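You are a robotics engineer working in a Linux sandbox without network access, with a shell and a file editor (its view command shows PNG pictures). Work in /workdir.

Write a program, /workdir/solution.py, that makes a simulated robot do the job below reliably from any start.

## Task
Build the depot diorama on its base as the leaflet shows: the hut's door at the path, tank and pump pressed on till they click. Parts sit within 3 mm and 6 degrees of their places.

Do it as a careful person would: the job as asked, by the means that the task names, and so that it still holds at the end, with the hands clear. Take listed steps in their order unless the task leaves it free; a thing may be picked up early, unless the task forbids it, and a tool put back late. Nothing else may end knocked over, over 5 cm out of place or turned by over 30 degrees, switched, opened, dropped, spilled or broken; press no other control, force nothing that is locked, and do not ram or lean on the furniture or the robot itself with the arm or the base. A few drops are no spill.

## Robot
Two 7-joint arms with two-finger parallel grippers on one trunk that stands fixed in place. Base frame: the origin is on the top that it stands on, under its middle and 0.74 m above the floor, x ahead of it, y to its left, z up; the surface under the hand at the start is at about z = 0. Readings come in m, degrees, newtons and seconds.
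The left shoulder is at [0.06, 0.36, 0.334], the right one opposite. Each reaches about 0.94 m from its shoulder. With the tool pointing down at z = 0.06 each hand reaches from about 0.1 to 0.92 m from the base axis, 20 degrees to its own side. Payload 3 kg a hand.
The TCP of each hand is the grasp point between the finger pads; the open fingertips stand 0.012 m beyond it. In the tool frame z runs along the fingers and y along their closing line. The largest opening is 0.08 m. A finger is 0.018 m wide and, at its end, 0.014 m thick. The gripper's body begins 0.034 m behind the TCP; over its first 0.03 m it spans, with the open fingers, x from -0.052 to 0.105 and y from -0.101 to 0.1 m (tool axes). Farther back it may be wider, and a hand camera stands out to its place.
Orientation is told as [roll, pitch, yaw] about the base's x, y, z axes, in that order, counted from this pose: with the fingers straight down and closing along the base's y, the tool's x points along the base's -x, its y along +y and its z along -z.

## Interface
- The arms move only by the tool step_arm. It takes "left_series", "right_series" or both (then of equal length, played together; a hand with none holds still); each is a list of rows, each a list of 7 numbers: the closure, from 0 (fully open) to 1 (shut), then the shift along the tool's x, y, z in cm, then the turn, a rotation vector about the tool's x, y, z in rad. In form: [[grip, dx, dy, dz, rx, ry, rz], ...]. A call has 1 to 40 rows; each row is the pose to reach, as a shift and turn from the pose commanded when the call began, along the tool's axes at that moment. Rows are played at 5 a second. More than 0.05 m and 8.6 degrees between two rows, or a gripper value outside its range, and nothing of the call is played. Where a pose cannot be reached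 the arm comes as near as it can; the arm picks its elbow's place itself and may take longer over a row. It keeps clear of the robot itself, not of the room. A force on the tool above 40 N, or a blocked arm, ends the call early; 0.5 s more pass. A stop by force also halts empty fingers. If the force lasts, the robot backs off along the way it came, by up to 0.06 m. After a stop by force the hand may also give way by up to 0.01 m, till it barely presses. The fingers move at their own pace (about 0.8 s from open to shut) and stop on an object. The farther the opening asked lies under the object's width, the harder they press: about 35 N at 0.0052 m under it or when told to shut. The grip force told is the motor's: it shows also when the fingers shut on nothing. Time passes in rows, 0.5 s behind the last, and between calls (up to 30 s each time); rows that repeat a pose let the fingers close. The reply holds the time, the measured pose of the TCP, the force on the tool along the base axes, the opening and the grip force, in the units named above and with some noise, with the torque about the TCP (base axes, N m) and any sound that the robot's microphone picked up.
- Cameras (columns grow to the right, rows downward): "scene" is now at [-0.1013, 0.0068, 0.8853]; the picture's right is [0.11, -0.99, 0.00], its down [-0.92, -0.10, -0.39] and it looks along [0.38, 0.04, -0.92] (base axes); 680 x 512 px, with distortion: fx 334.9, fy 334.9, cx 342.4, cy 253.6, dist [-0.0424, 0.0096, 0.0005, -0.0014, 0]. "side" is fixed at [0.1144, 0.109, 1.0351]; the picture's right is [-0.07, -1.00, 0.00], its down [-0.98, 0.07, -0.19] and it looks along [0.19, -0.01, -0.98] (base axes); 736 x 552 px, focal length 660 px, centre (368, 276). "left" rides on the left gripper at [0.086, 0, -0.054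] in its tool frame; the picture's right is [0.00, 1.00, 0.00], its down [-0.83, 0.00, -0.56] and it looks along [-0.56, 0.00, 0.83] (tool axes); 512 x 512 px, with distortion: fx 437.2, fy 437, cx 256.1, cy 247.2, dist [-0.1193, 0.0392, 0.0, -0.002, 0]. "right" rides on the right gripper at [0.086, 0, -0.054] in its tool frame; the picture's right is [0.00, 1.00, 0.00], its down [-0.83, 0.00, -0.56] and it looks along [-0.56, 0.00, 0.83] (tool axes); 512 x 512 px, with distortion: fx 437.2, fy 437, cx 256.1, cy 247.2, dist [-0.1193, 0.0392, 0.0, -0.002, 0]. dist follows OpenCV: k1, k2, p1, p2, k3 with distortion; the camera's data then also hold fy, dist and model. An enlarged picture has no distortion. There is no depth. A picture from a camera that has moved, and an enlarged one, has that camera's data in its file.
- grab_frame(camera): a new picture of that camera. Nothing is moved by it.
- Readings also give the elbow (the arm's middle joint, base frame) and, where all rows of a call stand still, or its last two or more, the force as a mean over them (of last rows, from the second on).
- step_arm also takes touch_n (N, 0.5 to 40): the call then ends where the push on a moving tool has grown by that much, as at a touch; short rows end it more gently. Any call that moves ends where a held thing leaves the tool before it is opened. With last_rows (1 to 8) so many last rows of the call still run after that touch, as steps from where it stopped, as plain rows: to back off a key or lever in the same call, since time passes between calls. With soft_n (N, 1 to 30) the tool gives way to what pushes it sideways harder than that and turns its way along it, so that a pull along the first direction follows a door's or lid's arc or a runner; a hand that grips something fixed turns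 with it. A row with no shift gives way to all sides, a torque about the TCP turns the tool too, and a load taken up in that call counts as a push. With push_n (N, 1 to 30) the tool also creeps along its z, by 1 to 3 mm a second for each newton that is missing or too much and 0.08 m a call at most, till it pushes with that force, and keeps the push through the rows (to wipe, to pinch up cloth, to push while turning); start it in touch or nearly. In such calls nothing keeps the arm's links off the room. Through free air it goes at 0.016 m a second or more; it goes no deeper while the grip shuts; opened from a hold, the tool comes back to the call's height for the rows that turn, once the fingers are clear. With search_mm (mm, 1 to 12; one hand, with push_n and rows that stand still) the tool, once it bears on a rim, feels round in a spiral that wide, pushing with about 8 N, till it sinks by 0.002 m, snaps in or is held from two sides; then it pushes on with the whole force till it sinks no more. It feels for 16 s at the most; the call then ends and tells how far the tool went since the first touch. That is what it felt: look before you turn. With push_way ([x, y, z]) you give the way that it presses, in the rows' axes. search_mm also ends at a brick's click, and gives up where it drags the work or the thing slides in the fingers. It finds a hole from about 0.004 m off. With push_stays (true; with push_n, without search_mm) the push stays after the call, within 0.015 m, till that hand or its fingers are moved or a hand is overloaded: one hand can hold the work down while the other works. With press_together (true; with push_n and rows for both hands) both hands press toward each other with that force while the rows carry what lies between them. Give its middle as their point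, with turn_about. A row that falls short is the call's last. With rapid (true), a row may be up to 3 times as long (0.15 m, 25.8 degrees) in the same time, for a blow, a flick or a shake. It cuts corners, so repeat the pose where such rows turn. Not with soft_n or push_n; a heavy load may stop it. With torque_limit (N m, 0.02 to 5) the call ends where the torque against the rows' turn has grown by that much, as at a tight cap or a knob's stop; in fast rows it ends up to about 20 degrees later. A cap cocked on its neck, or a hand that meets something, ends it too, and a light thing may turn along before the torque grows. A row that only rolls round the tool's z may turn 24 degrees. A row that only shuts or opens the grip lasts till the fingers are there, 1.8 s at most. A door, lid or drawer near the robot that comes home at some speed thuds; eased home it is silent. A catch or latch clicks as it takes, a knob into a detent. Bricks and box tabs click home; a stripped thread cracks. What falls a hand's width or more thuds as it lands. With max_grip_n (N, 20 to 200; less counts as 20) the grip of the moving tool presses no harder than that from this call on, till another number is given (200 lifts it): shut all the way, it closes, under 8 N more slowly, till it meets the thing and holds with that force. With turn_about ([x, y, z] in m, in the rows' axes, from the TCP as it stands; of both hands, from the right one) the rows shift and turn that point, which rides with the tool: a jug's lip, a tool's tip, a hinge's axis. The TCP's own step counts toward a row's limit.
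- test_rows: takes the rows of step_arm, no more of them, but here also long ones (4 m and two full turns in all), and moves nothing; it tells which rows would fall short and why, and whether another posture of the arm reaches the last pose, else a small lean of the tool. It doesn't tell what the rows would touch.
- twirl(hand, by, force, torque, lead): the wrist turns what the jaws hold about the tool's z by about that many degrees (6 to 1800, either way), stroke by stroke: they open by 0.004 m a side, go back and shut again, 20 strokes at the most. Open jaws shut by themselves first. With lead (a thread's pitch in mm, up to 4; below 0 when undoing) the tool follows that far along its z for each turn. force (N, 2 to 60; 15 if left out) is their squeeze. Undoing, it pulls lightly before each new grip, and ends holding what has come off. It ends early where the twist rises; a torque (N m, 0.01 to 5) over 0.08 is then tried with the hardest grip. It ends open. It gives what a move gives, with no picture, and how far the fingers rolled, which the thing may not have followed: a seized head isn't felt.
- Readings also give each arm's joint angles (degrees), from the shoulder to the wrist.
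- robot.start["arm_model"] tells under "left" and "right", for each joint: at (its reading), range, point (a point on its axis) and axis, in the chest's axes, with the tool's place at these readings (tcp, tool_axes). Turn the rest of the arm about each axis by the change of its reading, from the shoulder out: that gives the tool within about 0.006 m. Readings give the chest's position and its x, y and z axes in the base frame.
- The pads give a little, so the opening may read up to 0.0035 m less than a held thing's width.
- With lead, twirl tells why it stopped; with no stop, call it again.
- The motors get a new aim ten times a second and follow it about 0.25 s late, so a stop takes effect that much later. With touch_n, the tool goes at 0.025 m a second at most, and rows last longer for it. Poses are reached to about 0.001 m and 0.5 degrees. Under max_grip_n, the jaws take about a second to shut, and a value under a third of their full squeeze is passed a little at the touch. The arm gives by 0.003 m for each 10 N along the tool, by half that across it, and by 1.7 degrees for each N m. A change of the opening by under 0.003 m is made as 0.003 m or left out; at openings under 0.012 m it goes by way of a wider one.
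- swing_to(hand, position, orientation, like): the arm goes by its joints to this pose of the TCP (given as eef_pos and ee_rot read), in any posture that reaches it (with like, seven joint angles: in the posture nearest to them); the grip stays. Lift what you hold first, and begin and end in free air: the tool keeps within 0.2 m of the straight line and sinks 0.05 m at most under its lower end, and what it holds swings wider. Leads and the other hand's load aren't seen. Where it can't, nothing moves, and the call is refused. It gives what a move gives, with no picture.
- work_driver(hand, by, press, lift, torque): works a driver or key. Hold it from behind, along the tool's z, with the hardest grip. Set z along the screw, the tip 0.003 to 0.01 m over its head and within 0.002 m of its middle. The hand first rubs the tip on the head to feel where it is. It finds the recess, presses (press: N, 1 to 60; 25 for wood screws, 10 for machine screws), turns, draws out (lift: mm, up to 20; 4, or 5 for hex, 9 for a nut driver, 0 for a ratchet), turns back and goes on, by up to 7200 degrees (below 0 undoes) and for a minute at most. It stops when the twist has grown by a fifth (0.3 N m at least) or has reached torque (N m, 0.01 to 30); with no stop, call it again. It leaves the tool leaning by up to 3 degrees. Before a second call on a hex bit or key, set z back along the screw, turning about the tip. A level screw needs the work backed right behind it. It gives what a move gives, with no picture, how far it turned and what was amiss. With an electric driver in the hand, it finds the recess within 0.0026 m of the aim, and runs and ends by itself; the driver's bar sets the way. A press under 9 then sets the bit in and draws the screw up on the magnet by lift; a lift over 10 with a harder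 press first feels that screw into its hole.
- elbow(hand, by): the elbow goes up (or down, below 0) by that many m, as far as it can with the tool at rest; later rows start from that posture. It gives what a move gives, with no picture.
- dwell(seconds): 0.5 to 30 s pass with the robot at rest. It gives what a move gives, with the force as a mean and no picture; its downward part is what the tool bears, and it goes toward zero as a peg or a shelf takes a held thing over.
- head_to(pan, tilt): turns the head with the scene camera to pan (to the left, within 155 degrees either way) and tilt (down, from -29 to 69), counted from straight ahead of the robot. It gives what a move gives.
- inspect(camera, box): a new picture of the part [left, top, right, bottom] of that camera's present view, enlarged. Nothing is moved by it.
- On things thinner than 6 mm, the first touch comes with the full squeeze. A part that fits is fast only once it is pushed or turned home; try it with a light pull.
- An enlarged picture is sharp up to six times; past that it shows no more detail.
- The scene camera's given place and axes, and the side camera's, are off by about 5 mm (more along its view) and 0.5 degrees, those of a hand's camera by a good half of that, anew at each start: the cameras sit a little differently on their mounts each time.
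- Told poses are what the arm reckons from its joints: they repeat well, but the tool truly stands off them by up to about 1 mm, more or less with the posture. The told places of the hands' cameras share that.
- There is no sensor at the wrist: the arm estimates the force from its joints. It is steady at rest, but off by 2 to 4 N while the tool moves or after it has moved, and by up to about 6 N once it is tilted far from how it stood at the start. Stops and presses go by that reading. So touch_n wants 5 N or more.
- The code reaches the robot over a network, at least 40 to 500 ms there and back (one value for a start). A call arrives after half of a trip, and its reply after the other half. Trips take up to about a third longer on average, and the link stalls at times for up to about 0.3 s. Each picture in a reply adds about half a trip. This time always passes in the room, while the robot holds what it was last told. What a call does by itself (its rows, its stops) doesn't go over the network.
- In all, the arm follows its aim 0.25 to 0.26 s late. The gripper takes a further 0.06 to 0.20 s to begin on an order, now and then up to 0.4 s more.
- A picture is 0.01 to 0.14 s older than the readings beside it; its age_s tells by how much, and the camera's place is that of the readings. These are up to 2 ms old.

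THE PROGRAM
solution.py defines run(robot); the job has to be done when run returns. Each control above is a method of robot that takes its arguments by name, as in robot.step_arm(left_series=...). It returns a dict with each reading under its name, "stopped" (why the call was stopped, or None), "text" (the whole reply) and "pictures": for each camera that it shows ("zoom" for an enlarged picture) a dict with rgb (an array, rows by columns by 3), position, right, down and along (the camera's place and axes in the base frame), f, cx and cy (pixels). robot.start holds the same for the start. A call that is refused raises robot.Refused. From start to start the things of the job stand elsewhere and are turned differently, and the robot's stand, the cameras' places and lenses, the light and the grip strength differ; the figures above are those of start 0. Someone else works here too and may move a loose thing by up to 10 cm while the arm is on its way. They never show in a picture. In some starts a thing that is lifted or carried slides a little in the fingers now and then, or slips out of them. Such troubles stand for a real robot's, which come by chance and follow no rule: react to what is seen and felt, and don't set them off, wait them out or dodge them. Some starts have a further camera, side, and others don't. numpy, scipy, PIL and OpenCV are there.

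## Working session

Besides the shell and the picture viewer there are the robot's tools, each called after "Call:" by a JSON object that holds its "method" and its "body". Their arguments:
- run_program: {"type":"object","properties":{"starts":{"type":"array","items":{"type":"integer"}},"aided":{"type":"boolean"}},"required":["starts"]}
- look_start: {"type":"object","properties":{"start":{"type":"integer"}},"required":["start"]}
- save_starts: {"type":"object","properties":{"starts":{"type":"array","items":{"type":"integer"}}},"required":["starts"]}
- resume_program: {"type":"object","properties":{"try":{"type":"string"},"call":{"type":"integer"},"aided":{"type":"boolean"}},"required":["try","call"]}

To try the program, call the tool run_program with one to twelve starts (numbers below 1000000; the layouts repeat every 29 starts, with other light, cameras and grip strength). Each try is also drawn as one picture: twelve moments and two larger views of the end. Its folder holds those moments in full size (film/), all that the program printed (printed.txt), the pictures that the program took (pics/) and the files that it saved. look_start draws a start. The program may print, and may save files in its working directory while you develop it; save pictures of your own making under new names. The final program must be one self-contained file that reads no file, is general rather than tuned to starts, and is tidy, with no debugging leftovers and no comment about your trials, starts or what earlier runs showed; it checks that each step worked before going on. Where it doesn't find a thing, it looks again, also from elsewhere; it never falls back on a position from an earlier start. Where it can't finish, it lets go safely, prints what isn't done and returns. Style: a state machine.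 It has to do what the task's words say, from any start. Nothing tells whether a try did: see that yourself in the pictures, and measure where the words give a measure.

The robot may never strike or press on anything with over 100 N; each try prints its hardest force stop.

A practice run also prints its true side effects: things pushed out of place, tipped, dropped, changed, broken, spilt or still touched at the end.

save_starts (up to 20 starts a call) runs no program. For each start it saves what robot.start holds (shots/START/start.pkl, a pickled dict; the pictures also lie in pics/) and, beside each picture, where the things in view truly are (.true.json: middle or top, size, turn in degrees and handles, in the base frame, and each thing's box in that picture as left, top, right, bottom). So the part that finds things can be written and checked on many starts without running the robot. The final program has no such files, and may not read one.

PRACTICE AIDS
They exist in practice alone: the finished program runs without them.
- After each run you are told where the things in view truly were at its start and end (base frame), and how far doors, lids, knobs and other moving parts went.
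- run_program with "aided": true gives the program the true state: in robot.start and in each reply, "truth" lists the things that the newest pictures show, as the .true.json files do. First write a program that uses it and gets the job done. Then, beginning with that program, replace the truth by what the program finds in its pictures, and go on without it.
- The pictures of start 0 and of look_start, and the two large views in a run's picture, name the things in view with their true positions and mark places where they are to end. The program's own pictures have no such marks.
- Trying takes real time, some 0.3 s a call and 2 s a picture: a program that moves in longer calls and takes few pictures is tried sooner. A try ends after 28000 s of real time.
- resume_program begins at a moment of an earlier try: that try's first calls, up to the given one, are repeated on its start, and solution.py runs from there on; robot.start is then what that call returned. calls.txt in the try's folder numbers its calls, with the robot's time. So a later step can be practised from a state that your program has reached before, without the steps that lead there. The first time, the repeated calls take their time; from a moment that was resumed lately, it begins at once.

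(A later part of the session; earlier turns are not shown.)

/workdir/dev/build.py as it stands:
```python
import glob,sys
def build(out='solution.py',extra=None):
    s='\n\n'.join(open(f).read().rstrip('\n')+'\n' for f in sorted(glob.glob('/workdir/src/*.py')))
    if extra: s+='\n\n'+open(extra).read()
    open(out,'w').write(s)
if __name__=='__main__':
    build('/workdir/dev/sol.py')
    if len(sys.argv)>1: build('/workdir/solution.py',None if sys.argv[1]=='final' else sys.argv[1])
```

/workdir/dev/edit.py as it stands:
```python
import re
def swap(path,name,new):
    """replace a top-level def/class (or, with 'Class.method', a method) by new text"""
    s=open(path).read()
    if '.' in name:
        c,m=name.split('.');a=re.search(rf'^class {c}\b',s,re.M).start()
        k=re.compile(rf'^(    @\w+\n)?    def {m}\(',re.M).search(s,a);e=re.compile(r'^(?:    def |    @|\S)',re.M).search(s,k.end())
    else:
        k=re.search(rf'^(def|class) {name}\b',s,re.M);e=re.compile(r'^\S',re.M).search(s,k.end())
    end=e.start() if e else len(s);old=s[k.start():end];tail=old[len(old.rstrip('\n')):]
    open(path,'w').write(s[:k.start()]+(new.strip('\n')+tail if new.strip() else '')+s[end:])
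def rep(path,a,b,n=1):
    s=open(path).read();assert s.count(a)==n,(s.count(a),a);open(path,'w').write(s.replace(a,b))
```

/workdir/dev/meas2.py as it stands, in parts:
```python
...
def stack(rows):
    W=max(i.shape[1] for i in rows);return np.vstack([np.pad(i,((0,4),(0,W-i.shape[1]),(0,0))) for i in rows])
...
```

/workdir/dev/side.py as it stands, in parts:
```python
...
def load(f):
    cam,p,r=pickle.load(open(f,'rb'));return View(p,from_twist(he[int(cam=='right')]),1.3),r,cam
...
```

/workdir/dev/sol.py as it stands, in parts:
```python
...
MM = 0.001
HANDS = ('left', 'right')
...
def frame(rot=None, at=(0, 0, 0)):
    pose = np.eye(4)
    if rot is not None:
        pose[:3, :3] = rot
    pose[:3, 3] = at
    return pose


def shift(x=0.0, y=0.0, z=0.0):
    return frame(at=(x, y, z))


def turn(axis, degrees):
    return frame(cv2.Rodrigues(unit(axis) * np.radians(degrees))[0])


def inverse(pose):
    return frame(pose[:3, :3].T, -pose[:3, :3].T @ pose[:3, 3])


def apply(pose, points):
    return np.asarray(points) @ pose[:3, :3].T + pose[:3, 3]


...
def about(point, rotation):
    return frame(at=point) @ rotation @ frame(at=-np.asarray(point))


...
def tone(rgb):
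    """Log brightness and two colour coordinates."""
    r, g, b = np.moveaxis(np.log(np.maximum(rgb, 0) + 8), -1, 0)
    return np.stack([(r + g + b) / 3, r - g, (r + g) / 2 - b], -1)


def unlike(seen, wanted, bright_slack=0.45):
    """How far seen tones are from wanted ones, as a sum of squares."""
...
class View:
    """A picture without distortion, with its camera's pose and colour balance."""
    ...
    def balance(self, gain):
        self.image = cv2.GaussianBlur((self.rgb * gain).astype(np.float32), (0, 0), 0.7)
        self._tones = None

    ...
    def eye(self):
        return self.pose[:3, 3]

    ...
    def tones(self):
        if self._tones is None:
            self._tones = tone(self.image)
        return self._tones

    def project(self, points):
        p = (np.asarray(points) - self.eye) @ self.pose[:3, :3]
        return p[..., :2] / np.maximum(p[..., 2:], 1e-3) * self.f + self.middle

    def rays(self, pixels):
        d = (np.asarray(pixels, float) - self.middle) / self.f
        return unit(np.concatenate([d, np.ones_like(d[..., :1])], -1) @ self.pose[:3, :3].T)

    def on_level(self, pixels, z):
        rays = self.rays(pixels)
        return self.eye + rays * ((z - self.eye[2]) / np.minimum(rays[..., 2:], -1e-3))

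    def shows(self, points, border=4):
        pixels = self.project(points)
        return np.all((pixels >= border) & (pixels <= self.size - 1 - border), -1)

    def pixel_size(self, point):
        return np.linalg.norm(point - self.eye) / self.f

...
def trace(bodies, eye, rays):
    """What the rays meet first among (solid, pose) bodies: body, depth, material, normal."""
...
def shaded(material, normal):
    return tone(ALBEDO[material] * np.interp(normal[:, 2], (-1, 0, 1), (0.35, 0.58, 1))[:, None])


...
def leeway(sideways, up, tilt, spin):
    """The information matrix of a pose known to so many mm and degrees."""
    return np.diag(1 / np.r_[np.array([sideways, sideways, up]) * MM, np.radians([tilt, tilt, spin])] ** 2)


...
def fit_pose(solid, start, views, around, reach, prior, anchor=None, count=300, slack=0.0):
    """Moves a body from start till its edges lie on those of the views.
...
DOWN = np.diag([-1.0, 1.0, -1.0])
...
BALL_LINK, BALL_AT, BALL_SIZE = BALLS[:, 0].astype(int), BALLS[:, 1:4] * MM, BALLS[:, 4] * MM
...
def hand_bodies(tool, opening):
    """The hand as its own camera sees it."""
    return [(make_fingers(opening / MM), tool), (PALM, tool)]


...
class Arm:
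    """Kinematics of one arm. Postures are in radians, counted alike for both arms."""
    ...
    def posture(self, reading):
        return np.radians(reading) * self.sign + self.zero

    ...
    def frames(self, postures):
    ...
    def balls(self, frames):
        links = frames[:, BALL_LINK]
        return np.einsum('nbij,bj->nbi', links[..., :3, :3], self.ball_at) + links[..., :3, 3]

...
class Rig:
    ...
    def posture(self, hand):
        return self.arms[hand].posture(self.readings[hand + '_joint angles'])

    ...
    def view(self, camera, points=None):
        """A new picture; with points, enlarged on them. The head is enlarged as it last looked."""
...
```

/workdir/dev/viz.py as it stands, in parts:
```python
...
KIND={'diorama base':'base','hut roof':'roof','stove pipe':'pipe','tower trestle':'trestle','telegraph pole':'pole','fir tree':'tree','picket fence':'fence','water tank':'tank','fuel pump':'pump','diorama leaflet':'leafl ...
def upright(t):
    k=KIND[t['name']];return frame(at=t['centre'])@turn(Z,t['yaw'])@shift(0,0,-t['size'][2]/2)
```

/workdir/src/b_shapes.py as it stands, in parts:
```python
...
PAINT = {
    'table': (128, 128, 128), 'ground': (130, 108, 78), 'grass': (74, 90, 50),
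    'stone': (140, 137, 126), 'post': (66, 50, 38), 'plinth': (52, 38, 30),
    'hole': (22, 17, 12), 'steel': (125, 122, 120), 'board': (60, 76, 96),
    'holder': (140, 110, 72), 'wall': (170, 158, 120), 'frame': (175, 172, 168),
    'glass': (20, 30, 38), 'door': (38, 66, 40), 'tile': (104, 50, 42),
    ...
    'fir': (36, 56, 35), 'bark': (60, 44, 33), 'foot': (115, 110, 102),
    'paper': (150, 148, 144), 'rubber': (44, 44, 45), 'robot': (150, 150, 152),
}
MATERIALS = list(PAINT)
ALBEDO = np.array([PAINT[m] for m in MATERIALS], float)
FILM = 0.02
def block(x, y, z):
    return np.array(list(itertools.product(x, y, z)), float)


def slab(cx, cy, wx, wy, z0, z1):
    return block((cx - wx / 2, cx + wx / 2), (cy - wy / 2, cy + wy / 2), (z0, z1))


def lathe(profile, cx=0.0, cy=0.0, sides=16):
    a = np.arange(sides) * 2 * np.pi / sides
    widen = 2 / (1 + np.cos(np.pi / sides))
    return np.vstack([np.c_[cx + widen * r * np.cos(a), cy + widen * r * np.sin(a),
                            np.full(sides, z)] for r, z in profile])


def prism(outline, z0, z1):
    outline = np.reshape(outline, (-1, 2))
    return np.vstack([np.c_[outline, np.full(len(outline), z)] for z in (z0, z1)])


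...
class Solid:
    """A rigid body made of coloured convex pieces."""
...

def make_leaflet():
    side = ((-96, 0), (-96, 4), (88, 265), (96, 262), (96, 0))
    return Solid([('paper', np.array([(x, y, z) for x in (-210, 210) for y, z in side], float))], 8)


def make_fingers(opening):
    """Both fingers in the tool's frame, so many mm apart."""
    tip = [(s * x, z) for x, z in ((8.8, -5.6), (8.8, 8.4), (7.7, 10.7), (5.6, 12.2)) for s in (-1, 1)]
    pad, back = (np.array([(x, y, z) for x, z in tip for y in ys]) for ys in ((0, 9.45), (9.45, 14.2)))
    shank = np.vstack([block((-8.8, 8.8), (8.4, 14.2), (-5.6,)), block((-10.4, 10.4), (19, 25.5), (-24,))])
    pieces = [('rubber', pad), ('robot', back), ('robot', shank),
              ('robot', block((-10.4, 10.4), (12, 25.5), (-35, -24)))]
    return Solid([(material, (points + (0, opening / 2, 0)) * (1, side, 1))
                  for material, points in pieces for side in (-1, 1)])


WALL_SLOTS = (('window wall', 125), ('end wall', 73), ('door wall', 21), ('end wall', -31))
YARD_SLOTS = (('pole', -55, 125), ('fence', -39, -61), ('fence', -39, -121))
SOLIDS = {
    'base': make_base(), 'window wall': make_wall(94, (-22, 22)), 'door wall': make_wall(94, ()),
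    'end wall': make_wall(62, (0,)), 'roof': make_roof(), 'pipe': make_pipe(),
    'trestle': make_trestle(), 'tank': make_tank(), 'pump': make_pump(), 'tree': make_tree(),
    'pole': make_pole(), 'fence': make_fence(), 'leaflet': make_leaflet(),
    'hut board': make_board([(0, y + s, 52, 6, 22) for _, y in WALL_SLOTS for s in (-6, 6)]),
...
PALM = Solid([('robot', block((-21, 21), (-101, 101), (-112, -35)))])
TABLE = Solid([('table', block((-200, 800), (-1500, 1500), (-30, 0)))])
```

View /tmp/m1.png

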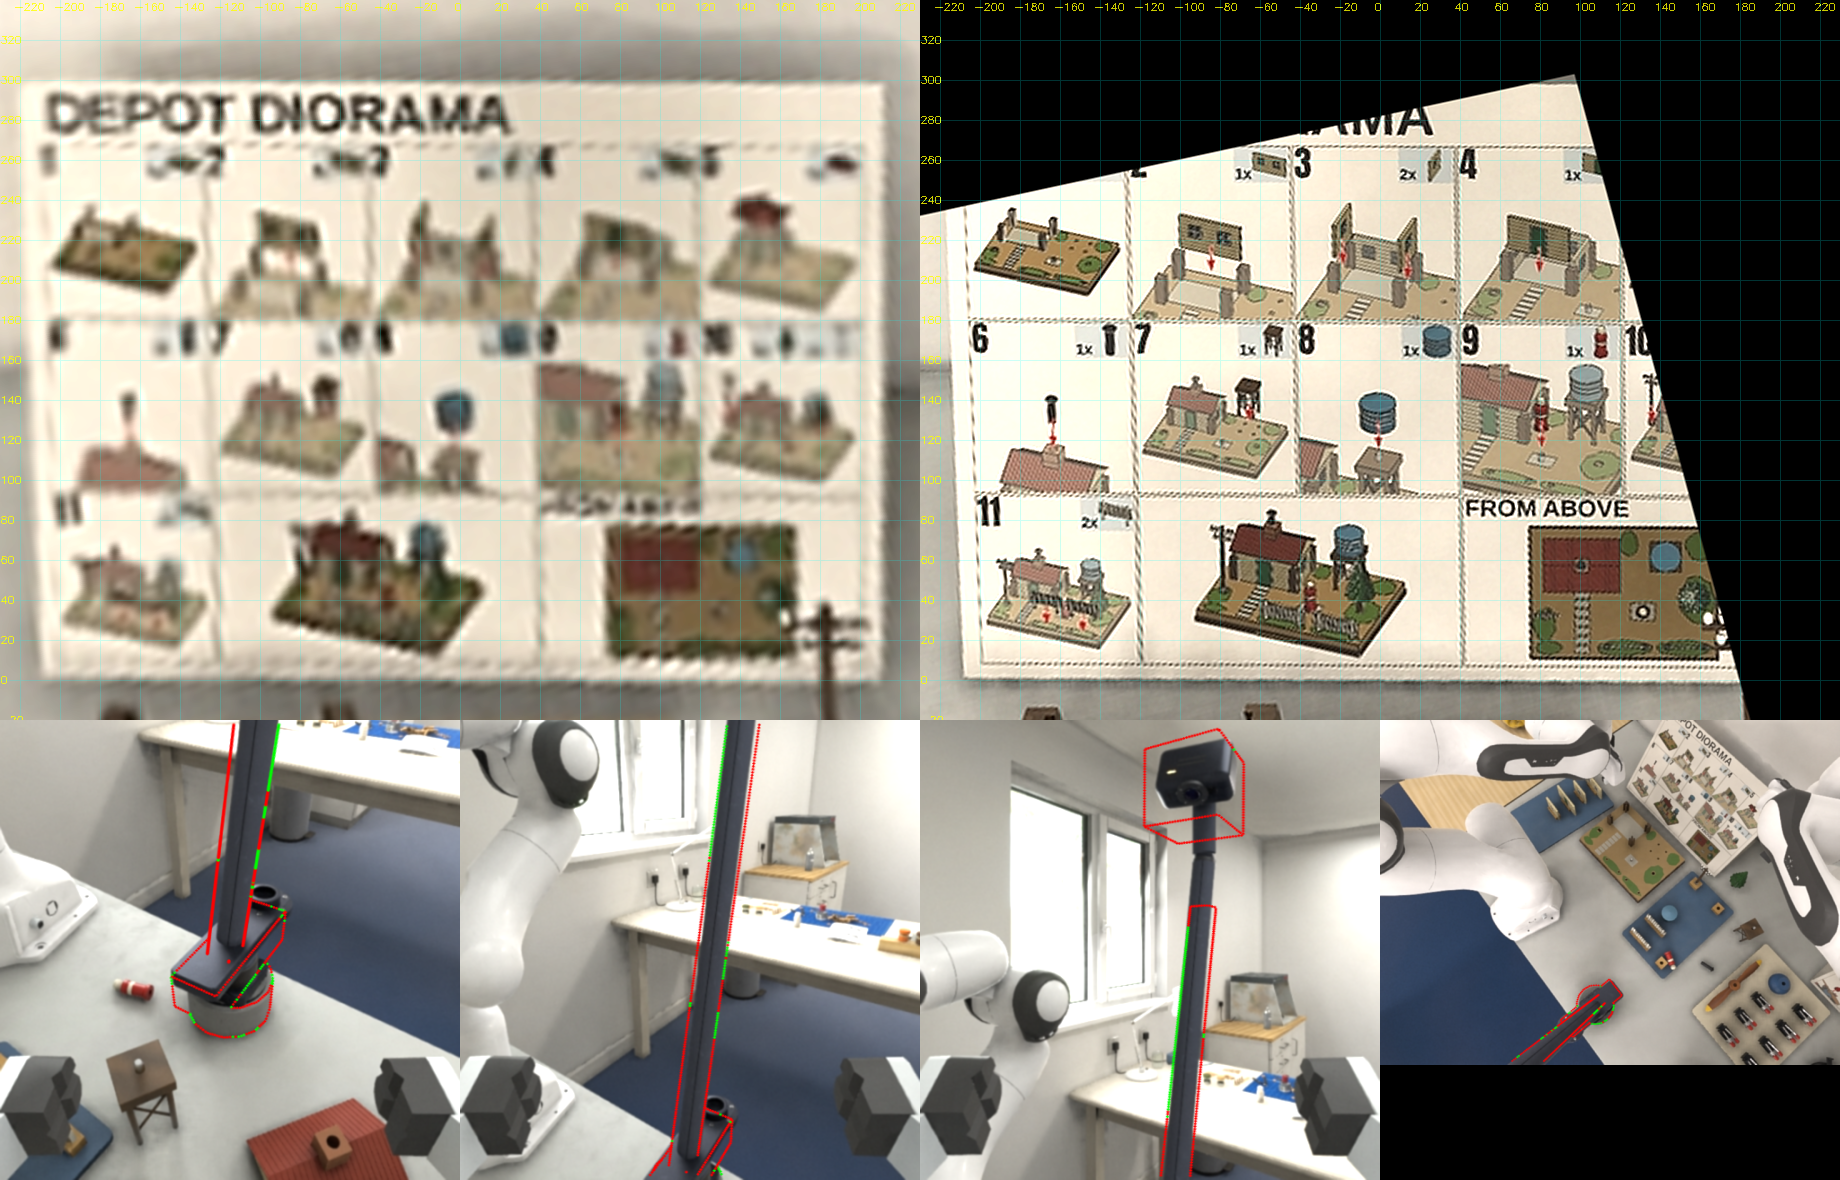

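```bash
cd /workdir && python3 - <<'E'
import sys;sys.path.insert(0,'dev')
from edit import *
p='src/b_shapes.py'
swap(p,'make_leaflet','''
def make_leaflet():
    face = shift(0, -96, 1) @ turn(X, 62)
    prop = np.array([(x, y, z) for x in (-210, 210) for y, z in ((-93, 0), (45, 262), (96, 0))], float)
    figures = (((74, 11), (168, 11), (168, 79), (74, 79)), ((-92, 32), (-10, 13), (13, 49), (-10, 72), (-72, 78)),
               ((-201, 209), (-143, 194), (-128, 220), (-183, 231)))
    return Solid([('paper', prop), ('paper', apply(face, block((-210, 210), (0, 300), (-2, 0))))]
                 + [('figure', apply(face, prism(outline, 0, FILM))) for outline in figures], 10)


def make_mast():
    post = np.vstack([slab(8, 0, 32, 26, 90, 91), slab(-165, 0, 32, 26, 850, 851)])
    return Solid([('robot', piece) for piece in (lathe([(50, 0), (50, 50)]), post, block((-120, 72), (-28, 28), (50, 97)),
                                                 block((-170, -70), (-50, 50), (850, 950)))], 8)
''')
rep(p,"""'paper': (150, 148, 144),""","""'paper': (150, 148, 144), 'figure': (72, 58, 38),""")
rep(p,"""TABLE = Solid([('table', block((-200, 800), (-1500, 1500), (-30, 0)))])""","""TABLE = Solid([('table', block((-100, 800), (-1500, 1500), (-30, 0)))])
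MAST = make_mast()

# In how many turns about its own axis a thing looks alike; 0 for round things.
FOLDS = {**dict.fromkeys(SOLIDS, 2), **dict.fromkeys(('pipe', 'tank', 'pump', 'tree'), 0), 'trestle': 4,
         **dict.fromkeys(('base', 'leaflet', 'hut board', 'yard board'), 1)}
# The ways in which a thing can lie, beside standing upright.
LIES = {'pipe': ((Y, 84.3),), 'pump': ((Y, 91.4),), 'trestle': ((Y, 87.5), (Y, 154)),
        'tank': ((Y, 88.6), (Y, 161)), 'tree': ((Y, 107), (Y, 68)), 'pole': ((X, 90),), 'fence': ((X, 90),),
        'roof': ((X, 126), (Y, 90), (X, 180)), **dict.fromkeys((kind for kind, _ in WALL_SLOTS), ((X, 90),))}""")
E
cat > src/f_search.py <<'E'
# ------------------------------------------------ finding things in pictures

FLOORS = [MATERIALS.index(m) for m in ('table', 'board', 'ground', 'grass', 'stone')]
SCREENS = [MATERIALS.index(m) for m in ('robot', 'rubber', 'paper', 'figure')]
STRANGE = 9.0


class Balls:
    """An arm as a body that hides things."""

    def __init__(self, centres, radii):
        self.centres, self.radii = centres, radii

    def cast(self, origin, rays):
        to = self.centres - origin
        along = rays @ to.T
        hit = ((to * to).sum(1) - along ** 2 < self.radii ** 2) & (along > 0)
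        ray = np.flatnonzero(hit.any(1))
        depth = np.where(hit[ray], along[ray], np.inf).min(1)
        return ray, depth, np.full(len(ray), MATERIALS.index('robot')), np.tile(Z, (len(ray), 1))


def lattice(low, high, step):
    return np.stack(np.meshgrid(*(np.arange(a, b, step) for a, b in zip(low, high))), -1)


def colour_gain(view, bodies):
    """The gain that gives the floors in a view their true colours, or None if it shows too little of them."""
    pixels = lattice((8, 8), view.size - 8, view.size[0] / 28).reshape(-1, 2)
    body, _, material, normal = trace(bodies, view.eye, view.rays(pixels))
    floor = (body >= 0) & np.isin(material, FLOORS[:3]) & (normal[:, 2] > 0.9)
    columns, rows = pixels[floor].astype(int).T
    gains = np.log(ALBEDO[material[floor]] / (cv2.blur(view.rgb, (5, 5))[rows, columns] + 0.5))
    level = gains.mean(1, keepdims=True)
    likely = (np.abs(gains - level).max(1) < 0.2) & (np.abs(level[:, 0]) < 1)
    gains, spread = gains[likely], ((gains - level) / 0.04 + level / 0.35)[likely]
    alike = np.linalg.norm(spread[:, None] - spread, axis=-1) < 1
    if len(gains) < 25 or alike.sum(1).max() < 25:
        return None
    return np.exp(np.median(gains[alike[alike.sum(1).argmax()]], axis=0))


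def resting_turns(kind, upright_only=False):
    """The orientations to try for a thing on a level floor, and the degrees between them."""
    step = 10 if FOLDS[kind] == 1 else 15
    turns = [turn(Z, yaw) for yaw in (range(0, 360 // FOLDS[kind], step) if FOLDS[kind] else [0])]
    for lie in () if upright_only else LIES.get(kind, ()):
        turns += [turn(Z, yaw) @ turn(*lie) for yaw in range(0, 360, step)]
    return turns, step


def set_on(solid, rotation, place, level):
    """The pose of a body so turned, with its centre over a place and its lowest point on a level."""
    centre = apply(rotation, solid.centre)
    return shift(*(place[:2] - centre[:2]), level - apply(rotation, solid.outer)[:, 2].min()) @ rotation


class Sketch:
    """A view in coarse cells, set against what the known bodies would show there."""

    def __init__(self, view, bodies, cell):
        self.view = view
        across = view.size[0] * view.pixel_size(view.on_level(view.size / 2, 0))
        self.stride = view.size[0] / np.clip(across / cell, 100, 260)
        self.shape = tuple((view.size / self.stride).astype(int)[::-1])
        small = cv2.resize(view.image, None, fx=1 / self.stride, fy=1 / self.stride, interpolation=cv2.INTER_AREA)
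        self.tones = tone(small[:self.shape[0], :self.shape[1]]).reshape(-1, 3)
        self.rays = view.rays(self.pixels(lattice((0, 0), self.shape[::-1], 1).reshape(-1, 2)))
        self.depth, self.level = np.full(len(self.rays), np.inf), np.zeros(len(self.rays))
        self.misfit, self.hidden = np.zeros(len(self.rays)), np.ones(len(self.rays), bool)
        self.likeness = {}
        self.add(bodies)

    def pixels(self, cells):
        return (cells + 0.5) * self.stride - 0.5

    def add(self, bodies):
        _, depth, material, normal = trace(bodies, self.view.eye, self.rays)
        new = depth < self.depth
        self.depth[new], self.hidden[new] = depth[new], np.isin(material[new], SCREENS)
        self.misfit[new] = np.minimum(unlike(self.tones[new], shaded(material[new], normal[new])), STRANGE)
        floor = new & np.isin(material, FLOORS)
        self.level[floor] = self.view.eye[2] + depth[floor] * self.rays[floor, 2]

    def evidence(self, material):
        """For each cell, how much better (1) or worse (-1) this material would explain it."""
        if material not in self.likeness:
            self.likeness[material] = unlike(self.tones, tone(0.8 * ALBEDO[material]))
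        better = (self.misfit - np.minimum(self.likeness[material], 1.2 * STRANGE)) / STRANGE
        return np.where(self.hidden, 0, better).reshape(self.shape).astype(np.float32)

    def stencil(self, solid, pose):
        """Cells spread over a body's picture, their materials, and the area that each stands for."""
        corners = (self.view.project(apply(pose, solid.outer)) + 0.5) / self.stride - 0.5
        step = np.sqrt(np.prod(np.ptp(corners, axis=0)) / 500)
        cells = lattice(corners.min(0), corners.max(0), step).reshape(-1, 2)
        body, _, material, _ = trace([(solid, pose)], self.view.eye, self.view.rays(self.pixels(cells)))
        return cells[body == 0], material[body == 0], step ** 2

    def slide(self, solid, pose, maps, reach):
        """The best of the places within reach (m) of a pose: its evidence in m2 and as a share, and the pose."""
        cells, material, area = self.stencil(solid, pose)
        centre = apply(pose, solid.centre)
        moves = np.c_[lattice((-5, -5), (6, 6), 1).reshape(-1, 2) * reach / 5, np.zeros(121)]
        slid = cells + (self.view.project(centre + moves) - self.view.project(centre))[:, None] / self.stride
        slid = np.clip(slid.round().astype(int) + 1, 0, np.add(self.shape[::-1], 1))
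        scores = maps[material, slid[..., 1], slid[..., 0]].sum(1)
        best = scores.argmax()
        return (scores[best] * area * (self.stride * self.view.pixel_size(centre)) ** 2,
                scores[best] / max(len(cells), 1), shift(*moves[best]) @ pose)

    def candidates(self, solid, turns, step, most=3):
        """Poses in which a body would explain strange cells, with their shares of evidence; the best first."""
        maps = np.zeros((len(MATERIALS), *np.add(self.shape, 2)), np.float32)
        for material in set(solid.materials):
            maps[material, 1:-1, 1:-1] = self.evidence(material)
        middle = self.view.on_level(self.view.size / 2, 0)
        width = int(1.6 * solid.radius / self.view.pixel_size(middle) / self.stride) | 1
        _, materials, area = self.stencil(solid, set_on(solid, turns[-1], middle, 0))
        promise = np.zeros(self.shape, np.float32)
        shares = np.sqrt(np.bincount(materials))
        for material in set(materials):
            count = cv2.boxFilter(np.clip(2 * maps[material, 1:-1, 1:-1] - 0.6, 0, 1), -1, (width, width),
                                  normalize=False, borderType=cv2.BORDER_CONSTANT)
            promise += np.tanh(count / (shares[material] ** 2 * area)) * shares[material] / shares.sum()
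        promise = cv2.blur(promise, (width // 2 | 1,) * 2)
        found = []
        while len(found) < most and promise.max() > 0.06:
            row, column = np.unravel_index(promise.argmax(), self.shape)
            cv2.circle(promise, (int(column), int(row)), int(0.8 * width), 0, -1)
            level = self.level.reshape(self.shape)[row, column]
            tries = []
            for rotation in turns:
                height = apply(set_on(solid, rotation, middle, level), solid.centre)[2]
                place = self.view.on_level(self.pixels(np.array([column, row])), height)
                tries.append(self.slide(solid, set_on(solid, rotation, place, level), maps, 0.55 * solid.radius))
            tries = [self.slide(solid, about(apply(pose, solid.centre), turn(Z, step * part)) @ pose, maps, 0.1 * solid.radius)
                     for _, _, pose in sorted(tries, key=lambda t: -t[0])[:5] for part in (-1 / 3, 0, 1 / 3)]
            found.append(max(tries, key=lambda t: t[0]))
        return [(share, pose) for _, share, pose in sorted(found, key=lambda t: -t[0])]
E
python3 dev/build.py; cat > dev/t_det.py <<'E'
from viz import *
import glob
def stocked(kind,slots):
    P=[(MATERIALS[m],c/MM) for m,c in zip(SOLIDS[kind].materials,SOLIDS[kind].corners)]
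    for k,x,y in slots: P+=[(MATERIALS[m],c/MM+(x,y,8)) for m,c in zip(SOLIDS[k].materials,SOLIDS[k].corners)]
    return Solid(P)
ST={'hut board':stocked('hut board',[(k,0,y) for k,y in WALL_SLOTS]),'yard board':stocked('yard board',YARD_SLOTS)}
def tool(r,h): return frame(Rotation.from_euler('xyz',r[h+'_ee_rot'],degrees=True).as_matrix()@DOWN,r[h+'_eef_pos'])
def robot(st,r,cam):
    out=[(TABLE,np.eye(4)),(MAST,np.eye(4))]
    for h in HANDS:
        a=Arm(h,st);b=a.balls(a.frames(a.posture(r[h+'_joint angles'])))[0];k=BALL_LINK<(5 if h==cam else 9)
        out.append((Balls(b[k],BALL_SIZE[k]+.008),np.eye(4)))
        if h==cam: out+=hand_bodies(tool(r,h),r[h+'_opening'])
    return out
if __name__=='__main__':
 res={}
 for f in sorted(glob.glob('runs/010_start*/survey.pkl')):
    s=int(f.split('start')[1].split('/')[0])
    if sys.argv[1:] and str(s) not in sys.argv[1:]: continue
    d=pickle.load(open(f,'rb'));T={KIND.get(t['name']):t for t in d['start']['truth']};W={};t0=time.time();line=f'{s}:';fits=[]
    corr=np.eye(4)
    for i,(cam,p,r) in enumerate(d['views']):
        v=View(p);rb=robot(d['start'],r,cam);g=colour_gain(v,rb+list(W.values()))
        v.balance(g)
        kinds=[k for k in (['base','yard board','hut board','leaflet']+(['roof','tank','tree','trestle','pump','pipe'] if i else [])) if k not in W]
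        if not kinds: continue
        sk=Sketch(v,rb+list(W.values()),.0025)
        for k in kinds:
            S=ST.get(k,SOLIDS[k])
            for share,P in sk.candidates(S,*resting_turns(k,k in('roof','tank','tree'))):
                if share<(.02 if k=='leaflet' else .15): continue
                ft=fit_pose(S,P,[v],rb+list(W.values()),.006+S.radius*.04,leeway(6,3,1 if FOLDS[k]==1 else 6,5),slack=.001 if k=='tree' else .0003)
                e=np.linalg.norm(apply(ft.pose,SOLIDS[k].centre)[:2]-T[k]['centre'][:2])*1000 if k in T else -1
                ok=ft.quality>.35
                line+=f' {"" if ok else "("}{k}[{i}] {share:.2f}/{ft.quality:.2f} {"e%.0f"%e if e>20 or e<0 else ""}{"" if ok else ")"};'
                if ok: W[k]=(S,ft.pose);sk.add([W[k]]);fits.append((k,i,ft.pose,g));break
    print(line,f'{time.time()-t0:.0f}s');res[s]=fits
 pickle.dump(res,open('/tmp/det.pkl','wb'))
E
python3 dev/t_det.py
```

```text
1: tree[1] 0.45/0.75 e21; pipe[1] 0.82/0.54 e290; (trestle[4] 0.17/0.21 e303); (pump[4] 0.22/0.29 e378); roof[5] 0.21/0.93 ; (tank[5] 0.35/0.01 e36); (tank[5] 0.35/0.02 e39); (tank[5] 0.27/0.32 ); (tank[6] 0.18/0.20 e29); (pump[6] 0.34/0.22 e357); (pump[6] 0.17/0.19 e365); hut board[7] 0.16/0.73 ; (trestle[7] 0.19/0.17 e292); 9s
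11: tree[1] 0.52/0.80 ; (trestle[1] 0.15/0.19 e263); pipe[1] 0.77/0.56 e241; (trestle[2] 0.18/0.20 e266); (pump[2] 0.22/0.31 e464); (trestle[4] 0.24/0.17 e266); (trestle[4] 0.21/0.14 e262); (pump[4] 0.23/0.29 e464); yard board[5] 0.21/0.66 ; hut board[5] 0.20/0.66 ; roof[5] 0.43/0.83 e-1; (pump[5] 0.27/0.34 e433); pump[6] 0.76/0.82 ; 10s
12: tree[1] 0.40/0.81 ; trestle[1] 0.21/0.82 ; pipe[1] 0.78/0.46 e200; (tank[2] 0.17/0.18 e92); (tank[5] 0.19/0.10 e124); (tank[5] 0.18/0.10 e124); yard board[7] 0.30/0.71 e-1; hut board[7] 0.18/0.71 e-1; roof[7] 0.30/0.87 ; (pump[7] 0.26/0.34 e515); pump[7] 0.17/0.76 ; 8s
18: (tank[1] 0.21/0.29 ); trestle[1] 0.34/0.87 ; pipe[1] 0.84/0.45 e174; tree[3] 0.40/0.85 ; (tank[4] 0.21/0.21 e30); (pump[4] 0.20/0.26 e411); hut board[5] 0.17/0.71 ; roof[5] 0.35/0.82 e-1; (tank[5] 0.29/0.18 e42); (tank[5] 0.27/0.35 e42); pump[5] 0.21/0.39 e389; 8s
20: yard board[1] 0.19/0.68 e-1; trestle[1] 0.44/0.69 ; pump[1] 0.63/0.88 ; pipe[1] 0.75/0.50 e451; hut board[2] 0.21/0.80 e-1; tree[3] 0.46/0.86 ; roof[4] 0.24/0.77 ; 6s
21: pump[1] 0.22/0.79 ; pipe[1] 0.75/0.40 e227; hut board[2] 0.19/0.78 e-1; roof[2] 0.28/0.87 ; trestle[2] 0.17/0.46 e229; tree[3] 0.30/0.83 ; 6s
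24: yard board[1] 0.15/0.64 e-1; trestle[1] 0.74/0.77 ; pump[1] 0.72/0.88 ; pipe[1] 0.77/0.51 e470; tree[3] 0.37/0.89 ; roof[5] 0.46/0.85 ; (tank[5] 0.17/0.12 e588); 7s
25: tree[1] 0.26/0.85 ; trestle[1] 0.25/0.45 ; pipe[1] 0.35/0.98 ; base[2] 0.16/0.77 ; (tank[2] 0.18/0.12 e163); (tank[4] 0.21/0.15 e501); (tank[4] 0.15/0.04 e48); (tank[4] 0.15/0.20 e476); (pump[4] 0.28/0.34 e348); (tank[5] 0.23/0.18 e177); (tank[5] 0.22/0.14 e129); roof[7] 0.21/0.89 ; tank[7] 0.30/0.37 e187; pump[7] 0.22/0.70 ; 6s
27: (tank[1] 0.15/0.21 e139); tree[1] 0.45/0.74 ; trestle[1] 0.19/0.66 ; pipe[1] 0.76/0.52 e442; (tank[5] 0.17/0.11 e128); yard board[7] 0.22/0.71 e-1; hut board[7] 0.18/0.74 e-1; roof[7] 0.35/0.93 ; pump[7] 0.28/0.77 ; 9s
5: tree[1] 0.42/0.81 ; pipe[1] 0.70/0.51 e395; (tank[4] 0.23/0.19 ); (trestle[4] 0.16/0.25 e411); (pump[4] 0.18/0.32 e348); tank[5] 0.21/0.37 e33; pump[5] 0.23/0.79 ; trestle[7] 0.23/0.38 e498; 10s
6: yard board[1] 0.16/0.68 e-1; tree[1] 0.47/0.89 ; pump[1] 0.78/0.85 ; pipe[1] 0.67/0.57 e451; hut board[7] 0.18/0.73 e-1; 9s
9: pump[1] 0.19/0.77 ; pipe[1] 0.81/0.44 e572; roof[2] 0.26/0.86 ; (tank[2] 0.19/0.22 e646); tree[3] 0.45/0.83 ; (tank[5] 0.19/0.19 e644); trestle[5] 0.23/0.42 e495; (tank[6] 0.23/0.22 e73); (tank[6] 0.18/0.05 e55); (tank[7] 0.19/0.09 e679); 8s
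```

```bash
cd /workdir && cat > dev/t_col.py <<'E'
from t_det import *
import collections
R=collections.defaultdict(list);G=[]
for f in sorted(glob.glob('runs/010_start*/survey.pkl')):
    d=pickle.load(open(f,'rb'));W=[]
    for t in d['start']['truth']:
        k=KIND.get(t['name'])
        if k and t['tilt']<1 and 'board' not in k: W.append((k,upright(t)))
        if k=='window wall': W.append(('hut board',upright(t)@shift(0,-.125,-.008)))
        if k=='pole': W.append(('yard board',upright(t)@shift(.055,-.125,-.008)))
    for i,(cam,p,r) in enumerate(d['views'][1:]):
        v=View(p);rb=robot(d['start'],r,cam);B=[(SOLIDS[k],P) for k,P in W];g=colour_gain(v,rb+B);G.append(g);v.balance(g)
        for j,(k,P) in enumerate(W):
            S=SOLIDS[k]
            if not v.shows(apply(P,S.centre)): continue
            ar=rb+B[:j]+B[j+1:];ft=fit_pose(S,P,[v],rb[1:],.014,leeway(8,4,.5,1),slack=.001 if k=='tree' else .0003)
            if ft.quality<.45 or ft.points<30: continue
            D=ft.pose@inverse(P);ar=rb[1:]+[(s,D@q) for s,q in B[:j]+B[j+1:]]
            c=v.project(apply(ft.pose,S.outer));px=lattice(np.maximum(c.min(0),3),np.minimum(c.max(0),v.size-3),max(1,np.ptp(c,axis=0).max()/50)).reshape(-1,2)
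            o=[trace([(S,ft.pose)]+ar,v.eye,v.rays(px+e)) for e in ((0,0),(1.2,0),(-1.2,0),(0,1.2),(0,-1.2))]
            ok=np.all([(x[0]==0)&(x[2]==o[0][2]) for x in o],0);tn=v.tones[px[:,1].round().astype(int),px[:,0].round().astype(int)]
            for m in set(o[0][2][ok]):
                for nm,sel in (('up',o[0][3][:,2]>.7),('side',o[0][3][:,2]<=.7)):
                    q=tn[ok&(o[0][2]==m)&sel]
                    if len(q)>8: R[MATERIALS[m],nm].append(np.r_[np.median(q,0),q.std(0)])
print(np.array(G[:21]).T)
for k in sorted(R):
    a=np.array(R[k]);m=np.median(a[:,:3],0);rg=m[0]+m[2]/3;rgb=np.exp([rg+m[1]/2,rg-m[1]/2,rg-m[2]])-8
    print(k,len(a),rgb.round(),PAINT[k[0]],'tone',m,'between',a[:,:3].std(0),'within',np.median(a[:,3:],0))
E
python3 dev/t_col.py
```

```text
[[1.   1.08 1.1  1.04 1.11 0.98 1.16 1.13 1.27 1.18 1.19 1.35 1.3  1.57 1.16 1.05 1.19 0.84 1.12 1.   0.93]
 [1.   1.07 1.09 1.03 1.1  0.97 1.15 1.1  1.25 1.14 1.14 1.35 1.33 1.55 1.13 1.03 1.17 0.85 1.21 1.05 1.03]
 [1.05 1.13 1.16 1.1  1.16 1.01 1.21 1.17 1.31 1.21 1.21 1.46 1.46 1.7  1.21 1.1  1.25 0.92 1.34 1.14 1.15]]
('bark', 'side') 44 [44. 36. 30.] (60, 44, 33) tone [3.79 0.17 0.24] between [0.14 0.03 0.05] within [0.11 0.05 0.06]
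('bark', 'up') 27 [56. 50. 44.] (60, 44, 33) tone [4.06 0.11 0.15] between [0.1  0.03 0.03] within [0.21 0.04 0.05]
('board', 'side') 28 [33. 41. 51.] (60, 76, 96) tone [ 3.9  -0.18 -0.27] between [0.21 0.03 0.03] within [0.12 0.03 0.04]
('board', 'up') 79 [56. 70. 88.] (60, 76, 96) tone [ 4.36 -0.2  -0.31] between [0.09 0.01 0.01] within [0.15 0.07 0.07]
('brick', 'side') 14 [80. 52. 39.] (116, 76, 56) tone [4.14 0.39 0.44] between [0.18 0.04 0.05] within [0.1  0.04 0.03]
('brick', 'up') 19 [119.  82.  64.] (116, 76, 56) tone [4.54 0.34 0.39] between [0.12 0.01 0.01] within [0.06 0.02 0.02]
('door', 'side') 32 [32. 52. 35.] (38, 66, 40) tone [ 3.84 -0.41  0.14] between [0.12 0.11 0.03] within [0.12 0.07 0.03]
('figure', 'side') 23 [79. 68. 49.] (72, 58, 38) tone [4.28 0.14 0.36] between [0.08 0.02 0.02] within [0.25 0.18 0.13]
('fir', 'side') 25 [38. 56. 36.] (36, 56, 35) tone [ 3.92 -0.33  0.22] between [0.09 0.02 0.01] within [0.14 0.06 0.05]
('foot', 'side') 3 [65. 63. 58.] (115, 110, 102) tone [4.25 0.03 0.09] between [0.12 0.01 0.01] within [0.14 0.03 0.03]
('gable', 'side') 1 [79. 70. 56.] (140, 126, 96) tone [4.33 0.12 0.25] between [0. 0. 0.] within [0.03 0.06 0.03]
('glass', 'side') 62 [35. 37. 37.] (20, 30, 38) tone [ 3.79 -0.04 -0.02] between [0.25 0.05 0.07] within [0.24 0.04 0.04]
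('grass', 'up') 63 [71. 88. 51.] (74, 90, 50) tone [ 4.34 -0.19  0.39] between [0.09 0.02 0.05] within [0.05 0.03 0.03]
('ground', 'side') 44 [91. 76. 55.] (130, 108, 78) tone [4.39 0.16 0.37] between [0.12 0.01 0.01] within [0.09 0.01 0.03]
('ground', 'up') 67 [119. 100.  73.] (130, 108, 78) tone [4.64 0.16 0.37] between [0.08 0.01 0.02] within [0.07 0.01 0.02]
('holder', 'side') 52 [69. 55. 36.] (140, 110, 72) tone [4.09 0.19 0.46] between [0.23 0.02 0.07] within [0.21 0.05 0.13]
('holder', 'up') 76 [98. 80. 54.] (140, 110, 72) tone [4.42 0.19 0.45] between [0.11 0.02 0.05] within [0.2  0.03 0.09]
('hole', 'up') 8 [37. 22. 14.] (22, 17, 12) tone [3.42 0.39 0.53] between [0.13 0.05 0.07] within [0.19 0.05 0.08]
('iron', 'side') 2 [17. 18. 19.] (36, 35, 37) tone [ 3.26 -0.03 -0.05] between [0.33 0.03 0.  ] within [0.16 0.04 0.04]
('iron', 'up') 2 [43. 43. 46.] (36, 35, 37) tone [ 3.95 -0.   -0.05] between [0.   0.01 0.01] within [0.13 0.03 0.04]
('paper', 'side') 24 [167. 162. 157.] (150, 148, 144) tone [5.14 0.03 0.05] between [0.06 0.01 0.01] within [0.28 0.05 0.07]
('picket', 'side') 21 [124. 121. 118.] (165, 160, 152) tone [4.86 0.02 0.04] between [0.21 0.02 0.04] within [0.13 0.01 0.03]
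('picket', 'up') 12 [125. 121. 114.] (165, 160, 152) tone [4.85 0.03 0.07] between [0.15 0.01 0.03] within [0.17 0.02 0.03]
('plinth', 'side') 34 [51. 41. 35.] (52, 38, 30) tone [3.91 0.19 0.23] between [0.12 0.01 0.03] within [0.12 0.03 0.07]
('plinth', 'up') 37 [45. 35. 27.] (52, 38, 30) tone [3.77 0.22 0.31] between [0.16 0.03 0.05] within [0.15 0.03 0.08]
('post', 'side') 61 [46. 36. 26.] (66, 50, 38) tone [3.76 0.19 0.37] between [0.09 0.02 0.03] within [0.28 0.03 0.07]
('post', 'up') 32 [65. 54. 45.] (66, 50, 38) tone [4.13 0.15 0.23] between [0.07 0.01 0.02] within [0.1  0.02 0.03]
('steel', 'side') 9 [64. 59. 54.] (125, 122, 120) tone [4.21 0.08 0.11] between [0.16 0.04 0.06] within [0.41 0.06 0.11]
('stone', 'up') 67 [127. 123. 117.] (140, 137, 126) tone [4.87 0.03 0.07] between [0.08 0.01 0.01] within [0.06 0.01 0.01]
('tank', 'side') 36 [40. 56. 68.] (76, 102, 122) tone [ 4.12 -0.28 -0.32] between [0.16 0.02 0.02] within [0.13 0.02 0.02]
('tank', 'up') 38 [ 73.  99. 120.] (76, 102, 122) tone [ 4.64 -0.28 -0.32] between [0.06 0.01 0.01] within [0.07 0.01 0.01]
('tile', 'up') 20 [102.  51.  42.] (104, 50, 42) tone [4.23 0.63 0.47] between [0.13 0.03 0.03] within [0.11 0.04 0.05]
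('timber', 'side') 27 [58. 49. 42.] (72, 54, 40) tone [4.05 0.14 0.21] between [0.17 0.03 0.05] within [0.15 0.04 0.07]
('timber', 'up') 27 [70. 57. 47.] (72, 54, 40) tone [4.18 0.18 0.26] between [0.12 0.02 0.04] within [0.07 0.02 0.04]
('wall', 'side') 144 [118. 110.  89.] (170, 158, 120) tone [4.73 0.07 0.23] between [0.11 0.01 0.01] within [0.17 0.01 0.03]
('wall', 'up') 154 [166. 156. 128.] (170, 158, 120) tone [5.06 0.06 0.22] between [0.08 0.01 0.02] within [0.04 0.01 0.02]
```

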